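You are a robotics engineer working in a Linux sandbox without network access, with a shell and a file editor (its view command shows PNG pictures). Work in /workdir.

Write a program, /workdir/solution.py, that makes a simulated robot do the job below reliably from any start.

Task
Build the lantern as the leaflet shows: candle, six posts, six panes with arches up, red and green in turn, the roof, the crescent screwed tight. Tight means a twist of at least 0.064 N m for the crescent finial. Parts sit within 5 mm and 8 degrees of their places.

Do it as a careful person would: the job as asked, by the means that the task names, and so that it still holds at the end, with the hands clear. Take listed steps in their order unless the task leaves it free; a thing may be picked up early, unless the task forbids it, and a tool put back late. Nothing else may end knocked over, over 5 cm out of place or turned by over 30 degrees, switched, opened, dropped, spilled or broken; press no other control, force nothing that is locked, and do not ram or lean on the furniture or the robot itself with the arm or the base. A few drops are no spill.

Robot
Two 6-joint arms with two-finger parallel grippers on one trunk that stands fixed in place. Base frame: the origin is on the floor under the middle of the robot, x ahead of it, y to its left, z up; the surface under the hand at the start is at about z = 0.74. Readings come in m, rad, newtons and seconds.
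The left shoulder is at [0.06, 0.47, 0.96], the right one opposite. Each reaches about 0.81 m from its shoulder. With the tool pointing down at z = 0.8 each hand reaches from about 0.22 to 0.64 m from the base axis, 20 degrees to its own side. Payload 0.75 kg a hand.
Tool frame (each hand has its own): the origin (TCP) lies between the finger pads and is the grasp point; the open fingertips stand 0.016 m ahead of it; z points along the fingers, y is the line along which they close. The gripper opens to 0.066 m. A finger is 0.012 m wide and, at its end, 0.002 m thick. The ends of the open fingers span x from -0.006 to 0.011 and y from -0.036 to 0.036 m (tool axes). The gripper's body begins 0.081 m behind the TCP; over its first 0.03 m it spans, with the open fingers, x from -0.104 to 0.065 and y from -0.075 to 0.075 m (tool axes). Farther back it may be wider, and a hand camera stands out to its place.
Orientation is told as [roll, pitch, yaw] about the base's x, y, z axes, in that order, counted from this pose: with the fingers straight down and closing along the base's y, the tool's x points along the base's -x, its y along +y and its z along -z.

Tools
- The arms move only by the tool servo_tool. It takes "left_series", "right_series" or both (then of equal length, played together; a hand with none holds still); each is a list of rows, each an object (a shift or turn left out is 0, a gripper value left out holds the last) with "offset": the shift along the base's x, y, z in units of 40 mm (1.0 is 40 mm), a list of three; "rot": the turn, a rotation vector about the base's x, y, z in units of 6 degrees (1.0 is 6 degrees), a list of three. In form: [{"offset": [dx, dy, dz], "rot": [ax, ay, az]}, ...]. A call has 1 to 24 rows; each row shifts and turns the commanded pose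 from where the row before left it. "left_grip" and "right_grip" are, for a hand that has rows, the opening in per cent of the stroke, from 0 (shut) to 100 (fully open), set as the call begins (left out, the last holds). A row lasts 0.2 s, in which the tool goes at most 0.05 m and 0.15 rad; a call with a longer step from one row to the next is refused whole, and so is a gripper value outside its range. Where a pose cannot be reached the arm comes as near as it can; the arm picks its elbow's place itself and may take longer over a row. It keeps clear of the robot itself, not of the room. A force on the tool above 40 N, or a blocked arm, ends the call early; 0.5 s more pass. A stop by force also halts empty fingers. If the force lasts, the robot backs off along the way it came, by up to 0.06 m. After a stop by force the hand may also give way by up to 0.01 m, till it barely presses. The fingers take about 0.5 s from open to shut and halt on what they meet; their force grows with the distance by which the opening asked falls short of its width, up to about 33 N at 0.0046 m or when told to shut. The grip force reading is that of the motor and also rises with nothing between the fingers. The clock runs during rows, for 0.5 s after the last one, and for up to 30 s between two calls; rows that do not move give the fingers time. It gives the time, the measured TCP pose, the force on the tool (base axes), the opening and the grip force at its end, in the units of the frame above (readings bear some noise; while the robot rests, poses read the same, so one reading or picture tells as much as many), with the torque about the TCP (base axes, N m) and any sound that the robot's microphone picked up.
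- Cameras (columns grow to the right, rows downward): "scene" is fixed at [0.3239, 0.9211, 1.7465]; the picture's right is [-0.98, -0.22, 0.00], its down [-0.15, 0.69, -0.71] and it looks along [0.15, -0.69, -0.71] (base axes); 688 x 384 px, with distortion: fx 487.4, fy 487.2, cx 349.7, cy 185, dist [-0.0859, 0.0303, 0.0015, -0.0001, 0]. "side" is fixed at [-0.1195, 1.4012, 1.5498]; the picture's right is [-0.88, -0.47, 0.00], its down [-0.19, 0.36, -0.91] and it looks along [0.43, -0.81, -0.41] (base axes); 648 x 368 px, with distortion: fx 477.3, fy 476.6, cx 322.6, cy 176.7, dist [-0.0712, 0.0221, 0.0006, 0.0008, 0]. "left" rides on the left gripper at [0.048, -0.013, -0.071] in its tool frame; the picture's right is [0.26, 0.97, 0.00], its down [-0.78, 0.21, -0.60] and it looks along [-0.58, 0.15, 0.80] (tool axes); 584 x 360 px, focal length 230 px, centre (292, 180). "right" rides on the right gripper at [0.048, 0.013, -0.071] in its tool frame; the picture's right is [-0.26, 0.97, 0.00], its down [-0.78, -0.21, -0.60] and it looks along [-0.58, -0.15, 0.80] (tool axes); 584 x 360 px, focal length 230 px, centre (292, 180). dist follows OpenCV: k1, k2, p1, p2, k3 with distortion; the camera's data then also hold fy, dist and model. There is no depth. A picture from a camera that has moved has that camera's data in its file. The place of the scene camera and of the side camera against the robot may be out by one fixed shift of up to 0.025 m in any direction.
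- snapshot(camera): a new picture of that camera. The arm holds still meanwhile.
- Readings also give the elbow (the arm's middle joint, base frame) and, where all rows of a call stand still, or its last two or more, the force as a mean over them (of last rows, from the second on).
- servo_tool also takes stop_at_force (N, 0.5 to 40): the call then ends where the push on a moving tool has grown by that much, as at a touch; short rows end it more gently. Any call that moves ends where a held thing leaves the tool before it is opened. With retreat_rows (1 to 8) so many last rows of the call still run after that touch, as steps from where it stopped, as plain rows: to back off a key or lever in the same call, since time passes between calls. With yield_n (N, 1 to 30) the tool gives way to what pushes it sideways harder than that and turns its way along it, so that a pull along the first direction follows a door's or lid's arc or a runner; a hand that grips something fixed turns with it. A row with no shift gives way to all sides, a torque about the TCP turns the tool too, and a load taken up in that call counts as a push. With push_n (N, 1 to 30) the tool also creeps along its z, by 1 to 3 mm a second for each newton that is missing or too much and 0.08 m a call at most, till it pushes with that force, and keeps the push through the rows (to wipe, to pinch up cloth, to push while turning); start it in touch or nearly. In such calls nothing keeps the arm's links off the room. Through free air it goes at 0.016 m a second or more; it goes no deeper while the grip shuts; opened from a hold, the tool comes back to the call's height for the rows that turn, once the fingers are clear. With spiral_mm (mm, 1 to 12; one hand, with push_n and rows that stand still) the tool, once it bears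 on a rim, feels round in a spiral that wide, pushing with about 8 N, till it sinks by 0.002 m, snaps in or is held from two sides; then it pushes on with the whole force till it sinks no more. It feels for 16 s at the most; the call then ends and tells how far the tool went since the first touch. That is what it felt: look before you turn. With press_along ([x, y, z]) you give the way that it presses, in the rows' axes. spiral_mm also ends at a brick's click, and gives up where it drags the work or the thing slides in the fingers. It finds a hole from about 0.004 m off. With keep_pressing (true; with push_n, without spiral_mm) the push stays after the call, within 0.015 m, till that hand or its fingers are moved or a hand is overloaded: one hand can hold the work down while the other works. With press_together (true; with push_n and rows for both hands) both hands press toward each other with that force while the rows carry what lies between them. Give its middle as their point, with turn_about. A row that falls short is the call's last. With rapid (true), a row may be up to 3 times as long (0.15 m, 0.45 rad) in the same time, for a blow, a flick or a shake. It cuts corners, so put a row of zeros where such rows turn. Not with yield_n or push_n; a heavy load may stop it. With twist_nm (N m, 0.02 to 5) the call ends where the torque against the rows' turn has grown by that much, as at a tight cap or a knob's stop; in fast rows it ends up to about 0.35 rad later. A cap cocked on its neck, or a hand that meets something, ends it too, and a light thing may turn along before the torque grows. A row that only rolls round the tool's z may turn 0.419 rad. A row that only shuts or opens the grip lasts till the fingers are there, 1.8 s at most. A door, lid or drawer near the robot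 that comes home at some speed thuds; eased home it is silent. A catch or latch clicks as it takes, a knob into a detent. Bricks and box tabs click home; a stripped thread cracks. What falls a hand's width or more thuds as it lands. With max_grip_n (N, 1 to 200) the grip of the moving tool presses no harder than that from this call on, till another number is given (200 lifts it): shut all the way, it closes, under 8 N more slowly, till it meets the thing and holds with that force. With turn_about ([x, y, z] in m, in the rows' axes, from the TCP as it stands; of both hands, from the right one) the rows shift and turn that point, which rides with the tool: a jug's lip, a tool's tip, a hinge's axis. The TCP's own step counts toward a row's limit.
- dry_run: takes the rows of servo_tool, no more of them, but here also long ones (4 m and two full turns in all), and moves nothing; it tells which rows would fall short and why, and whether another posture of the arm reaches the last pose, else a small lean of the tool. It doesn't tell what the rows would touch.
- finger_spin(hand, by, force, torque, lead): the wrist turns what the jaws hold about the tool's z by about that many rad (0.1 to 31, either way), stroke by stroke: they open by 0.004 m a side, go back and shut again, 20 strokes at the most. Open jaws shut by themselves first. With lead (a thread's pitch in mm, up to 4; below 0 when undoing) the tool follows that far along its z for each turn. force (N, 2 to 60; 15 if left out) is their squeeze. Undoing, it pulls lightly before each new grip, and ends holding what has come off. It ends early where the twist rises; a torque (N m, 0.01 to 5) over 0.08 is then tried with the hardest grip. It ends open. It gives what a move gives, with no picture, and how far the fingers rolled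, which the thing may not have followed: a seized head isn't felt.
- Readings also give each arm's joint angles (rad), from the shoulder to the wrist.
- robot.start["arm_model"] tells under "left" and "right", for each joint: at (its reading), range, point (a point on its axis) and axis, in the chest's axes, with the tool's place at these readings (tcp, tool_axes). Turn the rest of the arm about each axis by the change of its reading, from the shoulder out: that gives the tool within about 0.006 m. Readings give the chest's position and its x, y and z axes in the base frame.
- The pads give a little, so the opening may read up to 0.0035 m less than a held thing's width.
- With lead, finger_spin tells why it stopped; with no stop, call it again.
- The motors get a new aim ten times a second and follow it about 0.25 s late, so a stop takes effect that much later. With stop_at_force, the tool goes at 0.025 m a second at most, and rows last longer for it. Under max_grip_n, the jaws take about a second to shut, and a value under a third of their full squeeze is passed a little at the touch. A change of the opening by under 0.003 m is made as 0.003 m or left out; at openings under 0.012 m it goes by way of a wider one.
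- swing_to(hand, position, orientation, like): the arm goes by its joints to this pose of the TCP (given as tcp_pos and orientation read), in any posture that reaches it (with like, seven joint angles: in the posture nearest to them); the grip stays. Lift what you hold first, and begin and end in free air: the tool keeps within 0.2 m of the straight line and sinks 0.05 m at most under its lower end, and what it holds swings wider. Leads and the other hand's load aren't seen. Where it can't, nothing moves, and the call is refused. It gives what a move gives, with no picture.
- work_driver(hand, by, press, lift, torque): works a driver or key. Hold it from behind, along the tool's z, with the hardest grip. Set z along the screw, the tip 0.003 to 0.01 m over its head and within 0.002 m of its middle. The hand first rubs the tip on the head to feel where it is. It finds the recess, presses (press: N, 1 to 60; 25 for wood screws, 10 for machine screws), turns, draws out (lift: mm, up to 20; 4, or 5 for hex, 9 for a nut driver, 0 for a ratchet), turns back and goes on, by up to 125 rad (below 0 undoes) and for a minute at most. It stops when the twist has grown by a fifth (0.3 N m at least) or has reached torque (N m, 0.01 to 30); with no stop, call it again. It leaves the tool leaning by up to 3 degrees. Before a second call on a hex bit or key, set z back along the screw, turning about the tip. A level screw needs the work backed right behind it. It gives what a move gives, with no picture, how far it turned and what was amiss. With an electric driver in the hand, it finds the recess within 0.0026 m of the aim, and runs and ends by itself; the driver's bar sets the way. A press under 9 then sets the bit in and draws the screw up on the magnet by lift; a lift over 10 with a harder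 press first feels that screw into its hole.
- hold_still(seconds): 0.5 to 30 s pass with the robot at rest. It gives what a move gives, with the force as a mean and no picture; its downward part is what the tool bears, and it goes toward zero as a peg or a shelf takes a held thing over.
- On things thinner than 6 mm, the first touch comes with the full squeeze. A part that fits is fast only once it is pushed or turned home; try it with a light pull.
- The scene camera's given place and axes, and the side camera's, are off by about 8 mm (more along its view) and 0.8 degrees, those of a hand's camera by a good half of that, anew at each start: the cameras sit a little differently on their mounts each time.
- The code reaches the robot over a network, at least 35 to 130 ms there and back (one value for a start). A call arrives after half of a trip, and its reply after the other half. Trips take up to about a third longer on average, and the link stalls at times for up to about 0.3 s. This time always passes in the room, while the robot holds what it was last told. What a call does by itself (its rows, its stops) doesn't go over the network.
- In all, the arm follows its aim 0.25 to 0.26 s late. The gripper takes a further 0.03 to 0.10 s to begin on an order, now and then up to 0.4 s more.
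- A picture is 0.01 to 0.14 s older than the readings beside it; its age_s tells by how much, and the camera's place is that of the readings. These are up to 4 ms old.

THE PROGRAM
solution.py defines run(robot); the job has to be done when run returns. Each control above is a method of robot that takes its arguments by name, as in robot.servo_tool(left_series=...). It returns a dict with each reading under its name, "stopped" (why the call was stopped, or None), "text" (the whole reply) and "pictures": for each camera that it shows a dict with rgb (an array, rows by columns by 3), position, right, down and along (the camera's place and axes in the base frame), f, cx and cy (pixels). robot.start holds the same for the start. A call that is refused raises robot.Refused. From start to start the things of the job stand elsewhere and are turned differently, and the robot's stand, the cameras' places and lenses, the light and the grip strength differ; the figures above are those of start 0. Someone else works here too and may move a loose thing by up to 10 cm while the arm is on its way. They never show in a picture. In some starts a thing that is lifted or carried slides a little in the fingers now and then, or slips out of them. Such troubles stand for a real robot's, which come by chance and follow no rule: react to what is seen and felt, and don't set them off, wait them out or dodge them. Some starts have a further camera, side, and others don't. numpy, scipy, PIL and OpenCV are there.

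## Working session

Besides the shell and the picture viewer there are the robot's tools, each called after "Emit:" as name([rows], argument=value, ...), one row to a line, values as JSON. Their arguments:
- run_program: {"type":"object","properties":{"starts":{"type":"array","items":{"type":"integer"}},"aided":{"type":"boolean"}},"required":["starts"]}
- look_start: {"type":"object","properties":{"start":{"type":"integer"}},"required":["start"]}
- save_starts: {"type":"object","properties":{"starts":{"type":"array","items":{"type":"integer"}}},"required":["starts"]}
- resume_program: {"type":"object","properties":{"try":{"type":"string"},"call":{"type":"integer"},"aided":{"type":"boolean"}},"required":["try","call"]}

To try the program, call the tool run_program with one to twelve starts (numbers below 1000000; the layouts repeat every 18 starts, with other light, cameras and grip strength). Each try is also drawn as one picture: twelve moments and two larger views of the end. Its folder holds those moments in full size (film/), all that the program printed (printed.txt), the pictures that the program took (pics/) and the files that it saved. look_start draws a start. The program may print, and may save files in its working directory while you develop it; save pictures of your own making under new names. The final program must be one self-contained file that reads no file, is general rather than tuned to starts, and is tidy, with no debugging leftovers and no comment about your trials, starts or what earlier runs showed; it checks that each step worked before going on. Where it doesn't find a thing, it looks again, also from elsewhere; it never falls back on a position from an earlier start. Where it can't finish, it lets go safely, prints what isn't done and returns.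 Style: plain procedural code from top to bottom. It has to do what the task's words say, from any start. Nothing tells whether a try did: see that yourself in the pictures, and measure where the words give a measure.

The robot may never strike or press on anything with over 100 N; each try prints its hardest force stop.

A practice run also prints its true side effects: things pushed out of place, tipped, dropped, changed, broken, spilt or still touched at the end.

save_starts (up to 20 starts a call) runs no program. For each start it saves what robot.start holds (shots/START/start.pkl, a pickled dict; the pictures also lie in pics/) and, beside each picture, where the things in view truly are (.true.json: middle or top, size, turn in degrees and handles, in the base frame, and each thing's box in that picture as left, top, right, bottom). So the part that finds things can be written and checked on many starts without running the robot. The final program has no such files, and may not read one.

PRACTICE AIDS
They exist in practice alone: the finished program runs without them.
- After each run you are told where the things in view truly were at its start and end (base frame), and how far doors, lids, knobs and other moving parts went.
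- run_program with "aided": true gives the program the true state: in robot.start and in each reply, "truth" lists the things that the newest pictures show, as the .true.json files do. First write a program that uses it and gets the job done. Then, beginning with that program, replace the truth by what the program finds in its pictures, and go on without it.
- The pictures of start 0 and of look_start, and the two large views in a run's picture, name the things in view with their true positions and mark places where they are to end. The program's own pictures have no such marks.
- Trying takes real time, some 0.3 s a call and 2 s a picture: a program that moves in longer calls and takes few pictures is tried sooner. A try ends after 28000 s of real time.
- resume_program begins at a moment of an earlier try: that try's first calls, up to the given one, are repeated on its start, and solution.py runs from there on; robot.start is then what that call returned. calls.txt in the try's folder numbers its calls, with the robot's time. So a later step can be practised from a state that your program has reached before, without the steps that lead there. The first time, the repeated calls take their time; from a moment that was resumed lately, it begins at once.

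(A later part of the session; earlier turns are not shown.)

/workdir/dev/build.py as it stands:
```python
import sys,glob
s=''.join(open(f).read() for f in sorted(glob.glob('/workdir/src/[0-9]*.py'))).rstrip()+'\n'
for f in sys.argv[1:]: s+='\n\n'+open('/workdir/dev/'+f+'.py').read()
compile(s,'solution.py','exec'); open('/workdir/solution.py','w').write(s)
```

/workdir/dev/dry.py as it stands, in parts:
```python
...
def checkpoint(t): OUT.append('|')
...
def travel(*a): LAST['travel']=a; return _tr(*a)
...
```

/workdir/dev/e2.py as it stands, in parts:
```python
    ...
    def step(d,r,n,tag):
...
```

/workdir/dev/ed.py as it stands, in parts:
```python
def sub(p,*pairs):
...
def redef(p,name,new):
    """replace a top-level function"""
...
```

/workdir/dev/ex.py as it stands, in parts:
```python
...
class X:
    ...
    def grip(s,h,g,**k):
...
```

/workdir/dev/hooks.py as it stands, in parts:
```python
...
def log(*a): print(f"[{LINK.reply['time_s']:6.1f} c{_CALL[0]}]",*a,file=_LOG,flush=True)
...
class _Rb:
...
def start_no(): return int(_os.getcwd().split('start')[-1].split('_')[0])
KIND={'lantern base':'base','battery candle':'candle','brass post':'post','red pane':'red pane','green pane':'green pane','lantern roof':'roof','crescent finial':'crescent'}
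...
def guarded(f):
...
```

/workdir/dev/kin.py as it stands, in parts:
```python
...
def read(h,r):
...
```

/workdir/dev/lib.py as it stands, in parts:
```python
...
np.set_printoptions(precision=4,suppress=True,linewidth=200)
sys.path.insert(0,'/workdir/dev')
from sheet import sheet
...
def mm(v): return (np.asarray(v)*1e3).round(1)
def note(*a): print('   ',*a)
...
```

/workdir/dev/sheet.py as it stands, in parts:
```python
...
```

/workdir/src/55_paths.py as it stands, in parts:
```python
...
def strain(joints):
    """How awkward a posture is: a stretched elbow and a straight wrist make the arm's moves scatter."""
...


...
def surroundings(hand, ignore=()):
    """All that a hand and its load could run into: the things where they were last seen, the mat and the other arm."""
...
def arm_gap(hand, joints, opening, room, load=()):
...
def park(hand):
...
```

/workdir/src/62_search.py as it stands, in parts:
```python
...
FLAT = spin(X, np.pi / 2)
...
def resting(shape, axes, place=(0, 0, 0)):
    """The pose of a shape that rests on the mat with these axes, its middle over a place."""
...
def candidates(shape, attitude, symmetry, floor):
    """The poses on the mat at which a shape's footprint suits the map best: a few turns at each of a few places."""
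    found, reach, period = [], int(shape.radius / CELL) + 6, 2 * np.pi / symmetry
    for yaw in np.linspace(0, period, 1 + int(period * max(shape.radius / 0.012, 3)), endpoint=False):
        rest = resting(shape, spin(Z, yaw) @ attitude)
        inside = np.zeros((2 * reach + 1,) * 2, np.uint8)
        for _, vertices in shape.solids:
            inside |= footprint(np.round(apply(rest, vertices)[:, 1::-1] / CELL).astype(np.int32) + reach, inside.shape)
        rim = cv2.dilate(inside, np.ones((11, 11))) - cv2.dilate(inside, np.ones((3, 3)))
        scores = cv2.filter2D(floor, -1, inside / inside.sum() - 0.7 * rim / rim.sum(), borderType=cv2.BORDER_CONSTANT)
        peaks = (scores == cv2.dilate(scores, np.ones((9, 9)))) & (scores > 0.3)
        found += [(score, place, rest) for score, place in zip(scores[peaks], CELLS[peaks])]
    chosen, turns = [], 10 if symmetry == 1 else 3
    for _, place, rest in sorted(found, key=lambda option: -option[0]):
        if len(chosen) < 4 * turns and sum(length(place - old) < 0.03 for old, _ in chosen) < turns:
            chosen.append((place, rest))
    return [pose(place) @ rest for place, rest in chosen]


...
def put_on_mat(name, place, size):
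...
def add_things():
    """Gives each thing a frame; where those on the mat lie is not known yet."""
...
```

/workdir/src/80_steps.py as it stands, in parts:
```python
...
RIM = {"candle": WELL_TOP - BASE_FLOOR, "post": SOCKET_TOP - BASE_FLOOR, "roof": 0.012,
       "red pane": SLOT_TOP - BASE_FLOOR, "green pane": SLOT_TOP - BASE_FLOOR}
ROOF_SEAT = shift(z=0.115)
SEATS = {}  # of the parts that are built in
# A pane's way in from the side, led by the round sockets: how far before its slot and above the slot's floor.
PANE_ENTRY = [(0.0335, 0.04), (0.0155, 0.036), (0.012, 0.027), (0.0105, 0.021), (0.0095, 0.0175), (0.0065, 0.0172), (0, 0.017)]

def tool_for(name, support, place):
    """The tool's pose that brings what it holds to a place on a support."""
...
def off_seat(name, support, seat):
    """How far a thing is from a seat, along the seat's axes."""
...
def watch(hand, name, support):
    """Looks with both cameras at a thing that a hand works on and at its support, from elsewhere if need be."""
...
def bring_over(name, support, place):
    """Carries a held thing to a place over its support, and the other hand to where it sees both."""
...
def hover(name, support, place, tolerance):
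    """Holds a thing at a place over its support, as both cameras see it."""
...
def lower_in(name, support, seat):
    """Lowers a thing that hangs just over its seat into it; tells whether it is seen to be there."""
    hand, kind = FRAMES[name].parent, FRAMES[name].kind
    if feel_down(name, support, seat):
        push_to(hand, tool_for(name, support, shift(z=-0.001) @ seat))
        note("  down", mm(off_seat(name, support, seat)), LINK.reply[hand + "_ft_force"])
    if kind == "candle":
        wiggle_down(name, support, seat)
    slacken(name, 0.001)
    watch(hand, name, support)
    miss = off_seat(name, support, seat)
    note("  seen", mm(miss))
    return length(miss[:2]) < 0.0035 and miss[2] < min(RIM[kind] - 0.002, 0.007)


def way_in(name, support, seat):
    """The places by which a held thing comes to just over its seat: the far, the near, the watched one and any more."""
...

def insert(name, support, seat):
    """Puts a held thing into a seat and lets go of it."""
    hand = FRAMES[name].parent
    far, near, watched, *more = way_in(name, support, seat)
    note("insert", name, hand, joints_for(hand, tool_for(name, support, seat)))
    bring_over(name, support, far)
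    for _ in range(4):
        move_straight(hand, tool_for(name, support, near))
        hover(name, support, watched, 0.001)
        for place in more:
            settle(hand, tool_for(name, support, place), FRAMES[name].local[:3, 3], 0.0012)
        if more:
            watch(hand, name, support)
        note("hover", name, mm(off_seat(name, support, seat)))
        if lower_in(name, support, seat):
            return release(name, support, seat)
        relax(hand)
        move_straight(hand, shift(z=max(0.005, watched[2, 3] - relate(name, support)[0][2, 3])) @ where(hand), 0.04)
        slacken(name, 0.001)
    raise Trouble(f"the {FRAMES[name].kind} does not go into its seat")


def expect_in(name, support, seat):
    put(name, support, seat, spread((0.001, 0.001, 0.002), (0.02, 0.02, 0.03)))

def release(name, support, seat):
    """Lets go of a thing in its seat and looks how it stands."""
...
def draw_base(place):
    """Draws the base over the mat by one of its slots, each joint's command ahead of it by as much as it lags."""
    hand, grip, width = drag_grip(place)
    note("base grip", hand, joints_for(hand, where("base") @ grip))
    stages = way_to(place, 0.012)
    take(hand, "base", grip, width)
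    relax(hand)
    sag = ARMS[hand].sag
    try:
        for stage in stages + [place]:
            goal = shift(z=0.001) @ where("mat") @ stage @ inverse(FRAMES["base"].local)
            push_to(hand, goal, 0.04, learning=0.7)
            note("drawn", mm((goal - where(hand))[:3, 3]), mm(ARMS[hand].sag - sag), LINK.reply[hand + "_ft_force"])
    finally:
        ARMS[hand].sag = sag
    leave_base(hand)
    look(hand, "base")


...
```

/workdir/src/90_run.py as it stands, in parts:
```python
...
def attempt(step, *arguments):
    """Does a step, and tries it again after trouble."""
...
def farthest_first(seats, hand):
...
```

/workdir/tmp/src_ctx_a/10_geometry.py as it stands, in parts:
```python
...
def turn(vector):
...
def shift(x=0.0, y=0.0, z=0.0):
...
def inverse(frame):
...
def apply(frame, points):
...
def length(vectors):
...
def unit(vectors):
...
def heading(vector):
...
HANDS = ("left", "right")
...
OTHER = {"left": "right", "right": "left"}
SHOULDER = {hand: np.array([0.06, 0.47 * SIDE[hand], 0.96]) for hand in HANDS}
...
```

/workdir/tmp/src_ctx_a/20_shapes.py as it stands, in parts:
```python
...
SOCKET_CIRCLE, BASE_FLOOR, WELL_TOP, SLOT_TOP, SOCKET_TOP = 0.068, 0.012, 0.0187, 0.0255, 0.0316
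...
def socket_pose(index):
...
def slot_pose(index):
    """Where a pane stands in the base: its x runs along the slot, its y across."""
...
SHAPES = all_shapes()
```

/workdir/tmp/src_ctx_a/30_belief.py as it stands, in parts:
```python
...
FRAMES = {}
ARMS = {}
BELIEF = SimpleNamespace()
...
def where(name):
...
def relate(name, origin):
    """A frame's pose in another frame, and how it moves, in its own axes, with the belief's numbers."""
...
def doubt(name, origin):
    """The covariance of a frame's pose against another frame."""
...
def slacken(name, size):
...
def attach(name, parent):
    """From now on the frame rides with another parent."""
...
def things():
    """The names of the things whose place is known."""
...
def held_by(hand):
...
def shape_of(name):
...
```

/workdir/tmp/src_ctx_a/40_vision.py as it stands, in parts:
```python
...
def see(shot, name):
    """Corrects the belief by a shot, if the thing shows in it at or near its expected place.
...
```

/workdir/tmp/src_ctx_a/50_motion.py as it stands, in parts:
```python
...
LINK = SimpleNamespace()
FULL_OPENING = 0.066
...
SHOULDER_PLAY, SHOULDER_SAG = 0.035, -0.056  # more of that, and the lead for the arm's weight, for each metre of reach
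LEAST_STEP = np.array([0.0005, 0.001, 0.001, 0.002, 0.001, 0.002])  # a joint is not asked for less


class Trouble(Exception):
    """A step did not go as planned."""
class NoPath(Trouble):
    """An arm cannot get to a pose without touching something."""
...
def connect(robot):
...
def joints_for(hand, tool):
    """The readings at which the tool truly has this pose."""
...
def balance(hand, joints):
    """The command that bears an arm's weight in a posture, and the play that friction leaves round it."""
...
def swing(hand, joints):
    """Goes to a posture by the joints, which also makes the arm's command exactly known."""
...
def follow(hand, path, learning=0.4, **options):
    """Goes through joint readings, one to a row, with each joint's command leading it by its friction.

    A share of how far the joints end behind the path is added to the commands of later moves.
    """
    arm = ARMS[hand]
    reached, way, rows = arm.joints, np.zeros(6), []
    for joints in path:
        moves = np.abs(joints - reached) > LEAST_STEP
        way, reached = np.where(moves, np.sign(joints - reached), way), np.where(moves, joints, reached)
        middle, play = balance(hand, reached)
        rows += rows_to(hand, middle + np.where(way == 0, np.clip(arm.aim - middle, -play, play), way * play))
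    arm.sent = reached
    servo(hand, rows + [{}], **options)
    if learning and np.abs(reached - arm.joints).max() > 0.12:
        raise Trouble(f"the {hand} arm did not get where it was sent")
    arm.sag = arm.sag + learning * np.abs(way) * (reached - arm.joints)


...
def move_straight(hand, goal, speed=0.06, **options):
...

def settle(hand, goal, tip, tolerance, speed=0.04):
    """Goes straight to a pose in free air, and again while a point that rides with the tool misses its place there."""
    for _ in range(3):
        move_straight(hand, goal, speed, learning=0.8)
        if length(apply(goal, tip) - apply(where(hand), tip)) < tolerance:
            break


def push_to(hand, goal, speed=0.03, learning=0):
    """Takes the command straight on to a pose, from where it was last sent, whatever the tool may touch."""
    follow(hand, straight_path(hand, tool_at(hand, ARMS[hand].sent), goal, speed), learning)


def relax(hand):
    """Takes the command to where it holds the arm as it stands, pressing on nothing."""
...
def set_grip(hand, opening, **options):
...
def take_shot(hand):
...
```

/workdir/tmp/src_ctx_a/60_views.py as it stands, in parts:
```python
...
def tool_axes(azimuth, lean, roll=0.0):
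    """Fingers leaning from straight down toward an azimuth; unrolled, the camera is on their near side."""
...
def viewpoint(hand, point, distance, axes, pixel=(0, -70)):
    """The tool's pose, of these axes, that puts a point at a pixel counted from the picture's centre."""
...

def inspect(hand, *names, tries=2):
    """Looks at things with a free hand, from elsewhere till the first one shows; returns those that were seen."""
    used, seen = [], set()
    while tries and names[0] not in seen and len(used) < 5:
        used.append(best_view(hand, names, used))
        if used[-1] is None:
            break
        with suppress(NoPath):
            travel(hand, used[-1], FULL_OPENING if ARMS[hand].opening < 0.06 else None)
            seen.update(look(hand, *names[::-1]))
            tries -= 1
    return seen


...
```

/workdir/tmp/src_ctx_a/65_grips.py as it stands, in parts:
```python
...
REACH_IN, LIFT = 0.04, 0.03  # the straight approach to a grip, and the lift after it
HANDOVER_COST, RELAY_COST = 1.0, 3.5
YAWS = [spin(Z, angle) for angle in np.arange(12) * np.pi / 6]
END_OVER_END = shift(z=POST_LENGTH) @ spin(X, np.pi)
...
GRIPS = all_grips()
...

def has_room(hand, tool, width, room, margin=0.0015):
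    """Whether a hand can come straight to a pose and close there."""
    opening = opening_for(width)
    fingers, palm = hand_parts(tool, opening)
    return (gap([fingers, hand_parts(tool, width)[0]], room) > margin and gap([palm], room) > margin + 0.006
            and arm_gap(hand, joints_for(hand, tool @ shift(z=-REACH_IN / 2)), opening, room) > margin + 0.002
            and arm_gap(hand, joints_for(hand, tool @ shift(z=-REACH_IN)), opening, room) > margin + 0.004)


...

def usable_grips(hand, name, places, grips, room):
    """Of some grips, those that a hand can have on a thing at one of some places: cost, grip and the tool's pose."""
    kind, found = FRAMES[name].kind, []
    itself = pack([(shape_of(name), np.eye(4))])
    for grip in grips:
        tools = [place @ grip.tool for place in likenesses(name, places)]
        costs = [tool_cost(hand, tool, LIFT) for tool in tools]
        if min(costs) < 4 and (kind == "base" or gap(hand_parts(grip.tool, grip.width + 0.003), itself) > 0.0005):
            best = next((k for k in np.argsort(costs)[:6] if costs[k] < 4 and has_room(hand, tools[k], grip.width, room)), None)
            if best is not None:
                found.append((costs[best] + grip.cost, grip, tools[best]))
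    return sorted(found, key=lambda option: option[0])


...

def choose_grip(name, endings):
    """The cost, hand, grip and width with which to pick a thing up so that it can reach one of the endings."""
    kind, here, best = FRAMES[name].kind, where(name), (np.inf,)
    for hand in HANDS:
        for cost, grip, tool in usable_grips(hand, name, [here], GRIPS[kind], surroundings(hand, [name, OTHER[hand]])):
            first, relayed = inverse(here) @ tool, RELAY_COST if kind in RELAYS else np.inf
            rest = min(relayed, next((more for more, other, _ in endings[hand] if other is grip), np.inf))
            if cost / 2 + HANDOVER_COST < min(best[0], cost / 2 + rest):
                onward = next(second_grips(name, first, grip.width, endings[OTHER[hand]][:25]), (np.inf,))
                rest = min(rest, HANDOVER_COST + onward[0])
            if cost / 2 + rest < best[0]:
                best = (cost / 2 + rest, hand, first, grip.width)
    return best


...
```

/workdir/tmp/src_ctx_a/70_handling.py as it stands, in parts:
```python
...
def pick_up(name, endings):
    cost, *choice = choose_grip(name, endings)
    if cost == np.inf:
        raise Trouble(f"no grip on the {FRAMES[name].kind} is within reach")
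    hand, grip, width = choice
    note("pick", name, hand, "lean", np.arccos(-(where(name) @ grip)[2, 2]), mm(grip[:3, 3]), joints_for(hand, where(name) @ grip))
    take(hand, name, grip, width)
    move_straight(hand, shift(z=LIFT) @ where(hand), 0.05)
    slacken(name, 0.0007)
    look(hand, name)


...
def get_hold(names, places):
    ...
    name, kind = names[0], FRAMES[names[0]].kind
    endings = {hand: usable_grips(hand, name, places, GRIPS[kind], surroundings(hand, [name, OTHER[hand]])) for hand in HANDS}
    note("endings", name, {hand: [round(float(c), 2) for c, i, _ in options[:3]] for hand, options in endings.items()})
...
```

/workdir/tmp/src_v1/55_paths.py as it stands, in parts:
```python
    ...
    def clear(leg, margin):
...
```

```bash
cd /workdir; cp -r src tmp/src_ctx_b; cat > /tmp/p1.py <<'E'
import sys; sys.path.insert(0,'/workdir/dev')
from ed import *
sub('50',
"LEAST_STEP = np.array([0.0005, 0.001, 0.001, 0.002, 0.001, 0.002])  # a joint is not asked for less\n",
"LEAST_STEP = np.array([0.0005, 0.001, 0.001, 0.002, 0.001, 0.002])  # a joint is not asked for less\n"
"MOST_SAG = np.array([0.008, 0.025, 0.03, 0.015, 0.018, 0.015])  # a joint that lags by more is held back by something\n",
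"""    if learning and np.abs(reached - arm.joints).max() > 0.12:
        raise Trouble(f"the {hand} arm did not get where it was sent")
    arm.sag = arm.sag + learning * np.abs(way) * (reached - arm.joints)
""",
"""    if np.abs(reached - arm.joints).max() > 0.12:
        raise Trouble(f"the {hand} arm did not get where it was sent")
    if learning:
        arm.sag = np.clip(arm.sag + learning * np.abs(way) * (reached - arm.joints), -MOST_SAG, MOST_SAG)
""",
"def push_to(hand, goal, speed=0.03, learning=0):","def push_to(hand, goal, speed=0.03):",
"goal, speed), learning)","goal, speed), learning=0)")
redef('50','settle','''
def settle(hand, goal, tip, tolerance, speed=0.04):
    """Goes straight to a pose in free air, and again while a point that rides with the tool misses it; returns the miss."""
    for _ in range(3):
        move_straight(hand, goal, speed, learning=0.8)
        if (miss := length(apply(goal, tip) - apply(where(hand), tip))) < tolerance:
            break
    return miss
''')
sub('80',
"""    sag = ARMS[hand].sag
""","""    arm, sag = ARMS[hand], ARMS[hand].sag
""",
"""            push_to(hand, goal, 0.04, learning=0.7)
""","""            push_to(hand, goal, 0.04)
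            arm.sag = arm.sag + 0.7 * (arm.sent - arm.joints)
""",
"        ARMS[hand].sag = sag\n","        arm.sag = sag\n",
"miss[2] < min(RIM[kind] - 0.002, 0.007)","miss[2] < max(0.0045, 0.55 * RIM[kind])")
redef('80','insert','''
def insert(name, support, seat):
    """Puts a held thing into a seat and lets go of it."""
    hand = FRAMES[name].parent
    far, near, watched, *more = way_in(name, support, seat)
    note("insert", name, hand, joints_for(hand, tool_for(name, support, seat)))
    bring_over(name, support, far)
    for _ in range(4):
        move_straight(hand, tool_for(name, support, near))
        hover(name, support, watched, 0.001)
        if all(settle(hand, tool_for(name, support, place), FRAMES[name].local[:3, 3], 0.0012) < 0.004 for place in more):
            if more:
                watch(hand, name, support)
            if np.linalg.eigvalsh(doubt(name, support)[:2, :2]).max() > BLUR ** 2:
                note("blurred")
                inspect(OTHER[hand], name, support)
            note("hover", name, mm(off_seat(name, support, seat)))
            if lower_in(name, support, seat):
                return release(name, support, seat)
        relax(hand)
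        move_straight(hand, shift(z=max(0.005, watched[2, 3] - relate(name, support)[0][2, 3])) @ where(hand), 0.04)
        slacken(name, 0.001)
    raise Trouble(f"the {FRAMES[name].kind} does not go into its seat")
''')
sub('80',"SEATS = {}  # of the parts that are built in\n","SEATS = {}  # of the parts that are built in\nBLUR = 0.0005  # a part's foot that is known no better than this is looked at from elsewhere\n")
sub('62',"chosen, turns = [], 10 if symmetry == 1 else 3","chosen, turns = [], 10 if shape.radius < 0.04 else 3")
sub('65',"def usable_grips(hand, name, places, grips, room):","def usable_grips(hand, name, places, room, margin=MARGIN):",
"""    \"\"\"Of some grips, those that a hand can have""","""    \"\"\"The grips that a hand can have""",
"    for grip in grips:\n        tools","    for grip in GRIPS[kind]:\n        tools",
"has_room(hand, tools[k], grip.width, room)), None)","has_room(hand, tools[k], grip.width, room, margin)), None)",
"def has_room(hand, tool, width, room, margin=0.0015):","def has_room(hand, tool, width, room, margin=MARGIN):",
"HANDOVER_COST, RELAY_COST = 1.0, 3.5\n","MARGIN = 0.0015  # between the fingers and what stands round a grip\nHANDOVER_COST, RELAY_COST = 1.0, 3.5\n",
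"def choose_grip(name, endings):","def choose_grip(name, endings, margin=MARGIN):",
"[here], GRIPS[kind], surroundings(hand, [name, OTHER[hand]])):","[here], surroundings(hand, [name, OTHER[hand]]), margin):")
sub('70',"""    cost, *choice = choose_grip(name, endings)
    if cost == np.inf:
        raise""","""    for margin in (MARGIN, 0, -MARGIN):
        cost, *choice = choose_grip(name, endings, margin)
        if cost < np.inf:
            break
    else:
        raise""",
"places, GRIPS[kind], surroundings","places, surroundings")
E
python3 /tmp/p1.py; grep -n "usable_grips\|push_to" src/*.py | cut -c1-170; python3 -c "
exec(open('/workdir/dev/lib.py').read())
print({k:round(s.radius,3) for k,s in SHAPES.items()})"
```

```text
src/50_motion.py:141:def push_to(hand, goal, speed=0.03):
src/65_grips.py:68:def usable_grips(hand, name, places, room, margin=MARGIN):
src/65_grips.py:98:        for cost, grip, tool in usable_grips(hand, name, [here], surroundings(hand, [name, OTHER[hand]]), margin):
src/70_handling.py:101:    endings = {hand: usable_grips(hand, name, places, surroundings(hand, [name, OTHER[hand]])) for hand in HANDS}
src/80_steps.py:67:        push_to(FRAMES[name].parent, tool_for(name, support, pose(turn(Z * 2 * index) @ (0.0012, 0, -0.002 - 0.0005 * index)) @ seat))
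src/80_steps.py:78:        push_to(hand, tool_for(name, support, shift(z=-0.003 - 0.0005 * stalls) @ aim))
src/80_steps.py:88:        push_to(hand, tool_for(name, support, shift(z=-0.001) @ seat))
src/80_steps.py:241:    push_to(hand, shift(z=-0.001) @ goal @ grip)
src/80_steps.py:284:            push_to(hand, goal, 0.04)
src/85_screw.py:82:            push_to(hand, tool_for("crescent", "roof", on_stud(height)))
src/85_screw.py:143:        push_to(hand, shift(z=-0.004) @ where(hand))
{'base': np.float64(0.095), 'post': np.float64(0.058), 'red pane': np.float64(0.061), 'green pane': np.float64(0.061), 'candle': np.float64(0.038), 'roof': np.float64(0.095), 'crescent': np.float64(0.029), 'post rack': np.float64(0.095), 'pane rack': np.float64(0.121), 'palm': np.float64(0.127), 'turning palm': np.float64(0.138), 'limb': np.float64(0.187), 'stand': np.float64(0.626), 'leaflet': np.float64(0.427)}
```

```bash
cd /workdir; cat > /tmp/p2.py <<'E'
import sys; sys.path.insert(0,'/workdir/dev')
from ed import *
sub('60','''def inspect(hand, *names, tries=2):''','''def view_along(way, point):
    """The free hand and its posture that see a spot on the mat from well above, as nearly as may be along a way."""
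    random, options = BELIEF.random, []
    rooms = {hand: surroundings(hand, [OTHER[hand]]) for hand in HANDS if not held_by(hand)}
    for hand, _ in product(rooms, range(300)):
        axes = tool_axes(heading(point - SHOULDER[hand]) + random.normal(0, 0.8), random.uniform(-0.3, 0.8), random.uniform(-3, 3))
        tool = viewpoint(hand, point, random.uniform(0.27, 0.33), axes)
        joints = joints_for(hand, tool)
        options.append((strain(joints) + 6 * length(unit(point - apply(tool, FRAMES[hand + " camera"].local[:3, 3])) - way), hand, joints))
    for cost, hand, joints in sorted(options, key=lambda option: option[0]):
        if cost < 8 and arm_gap(hand, joints, FULL_OPENING, rooms[hand]) > 0.025:
            return hand, joints
    raise NoPath("no hand gets to where it would see the spot")


def inspect(hand, *names, tries=2):''')
E
python3 /tmp/p2.py; cat > dev/dropper.py <<'E'
# ======== development: lets go of chosen things on their way
ARMED={}; _RNG=np.random.default_rng(start_no() if 'start' in _os.getcwd() else 0)
def thing_truth(kind):
    L=LINK.robot.truth
    if not L: return []
    L=L['things'] if isinstance(L,dict) else L
    return [t for t in L if KIND.get(t['name'])==kind]
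_servo2=servo
def servo(hand,rows,opening=None,**o):
    name=held_by(hand); kind=name and FRAMES[name].kind
    if kind in ARMED and opening is None and ARMS[OTHER[hand]].opening>0.017:
        moving=sum(bool(r) for r in rows)
        if ARMED[kind]<moving:
            k=ARMED.pop(kind); arm=ARMS[hand]
            if k: _servo2(hand,rows[:k])
            log('DROP',name,hand,mm(relate(name,'mat')[0][:3,3]),where(name)[:3,2])
            _servo2(hand,[{}]*4,arm.opening+0.009)
            arm.aim=arm.sent=arm.joints; swing(hand,balance(hand,arm.joints)[0])
            raise Trouble('let go for practice')
        ARMED[kind]-=moving
    _servo2(hand,rows,opening,**o)
E
cat > dev/e19.py <<'E'
def collect(kind,step,*a):
    ARMED[kind]=int(_RNG.integers(3,24))
    try: step(*a); log('NOT DROPPED',kind); ARMED.pop(kind,0); return
    except Trouble as e: log('TROUBLE',e)
    name=next((held_by(h) for h in HANDS if held_by(h)),None)
    if name is None: ARMED.pop(kind,0); return
    hand=FRAMES[name].parent; set_grip(hand,0)
    if ARMS[hand].opening>.0007: raise Trouble('still held')
    put_on_mat(name,resting(shape_of(name),FLAT,apply(relate(name,'mat')[0],shape_of(name).centre)),0.05); attach(name,None); SEATS[name]=None
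    point=apply(where(name),shape_of(name).centre); rec=dict(name=name,kind=kind,shots=[],truth=[],point=point)
    for k in range(5):
        with suppress(NoPath):
            h,j=view_along(unit(turn(Z*2.4*k)@X*0.6-Z),point); travel(h,j,FULL_OPENING)
            if not held_by(OTHER[h]) and length(where(OTHER[h])[:2,3]-point[:2])<.25: park(OTHER[h])
            shot=take_shot(h); [see(shot,n) for n in ('base','roof','post rack','pane rack') if n in things()]
            rec['shots'].append((shot.n,inverse(where(shot.camera))@where('mat'))); rec['truth'].append(LINK.robot.truth)
    checkpoint('drop_'+kind.replace(' ','_')); _pk.dump(rec,open(f"drop_{kind.replace(' ','_')}.pkl",'wb'))
def run(robot):
    connect(_Rb(robot)); add_things(); SEATS.clear(); attempt(survey); s=start_no()
    if s%2: collect('candle',install,'candle',shift(z=BASE_FLOOR))
    else: attempt(install,'candle',shift(z=BASE_FLOOR))
    collect('post',install,'post',socket_pose(farthest_first(socket_pose,'left')[s%6]))
    collect('red pane',install,'red pane',slot_pose(s%6))
    collect('green pane',install,'green pane',slot_pose(s%6+3))
    if s%2==0:
        for i in range(3): attempt(install,'post',socket_pose(farthest_first(socket_pose,'left')[i])) if 0 else None
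        collect('post',install,'post',socket_pose(farthest_first(socket_pose,'left')[(s+3)%6])) if 0 else None
        collect('roof',install,'roof',ROOF_SEAT)
    for h in HANDS: park(h)
run=guarded(run)
E
python3 dev/build.py hooks dropper e19
```

```text
(no output)
```

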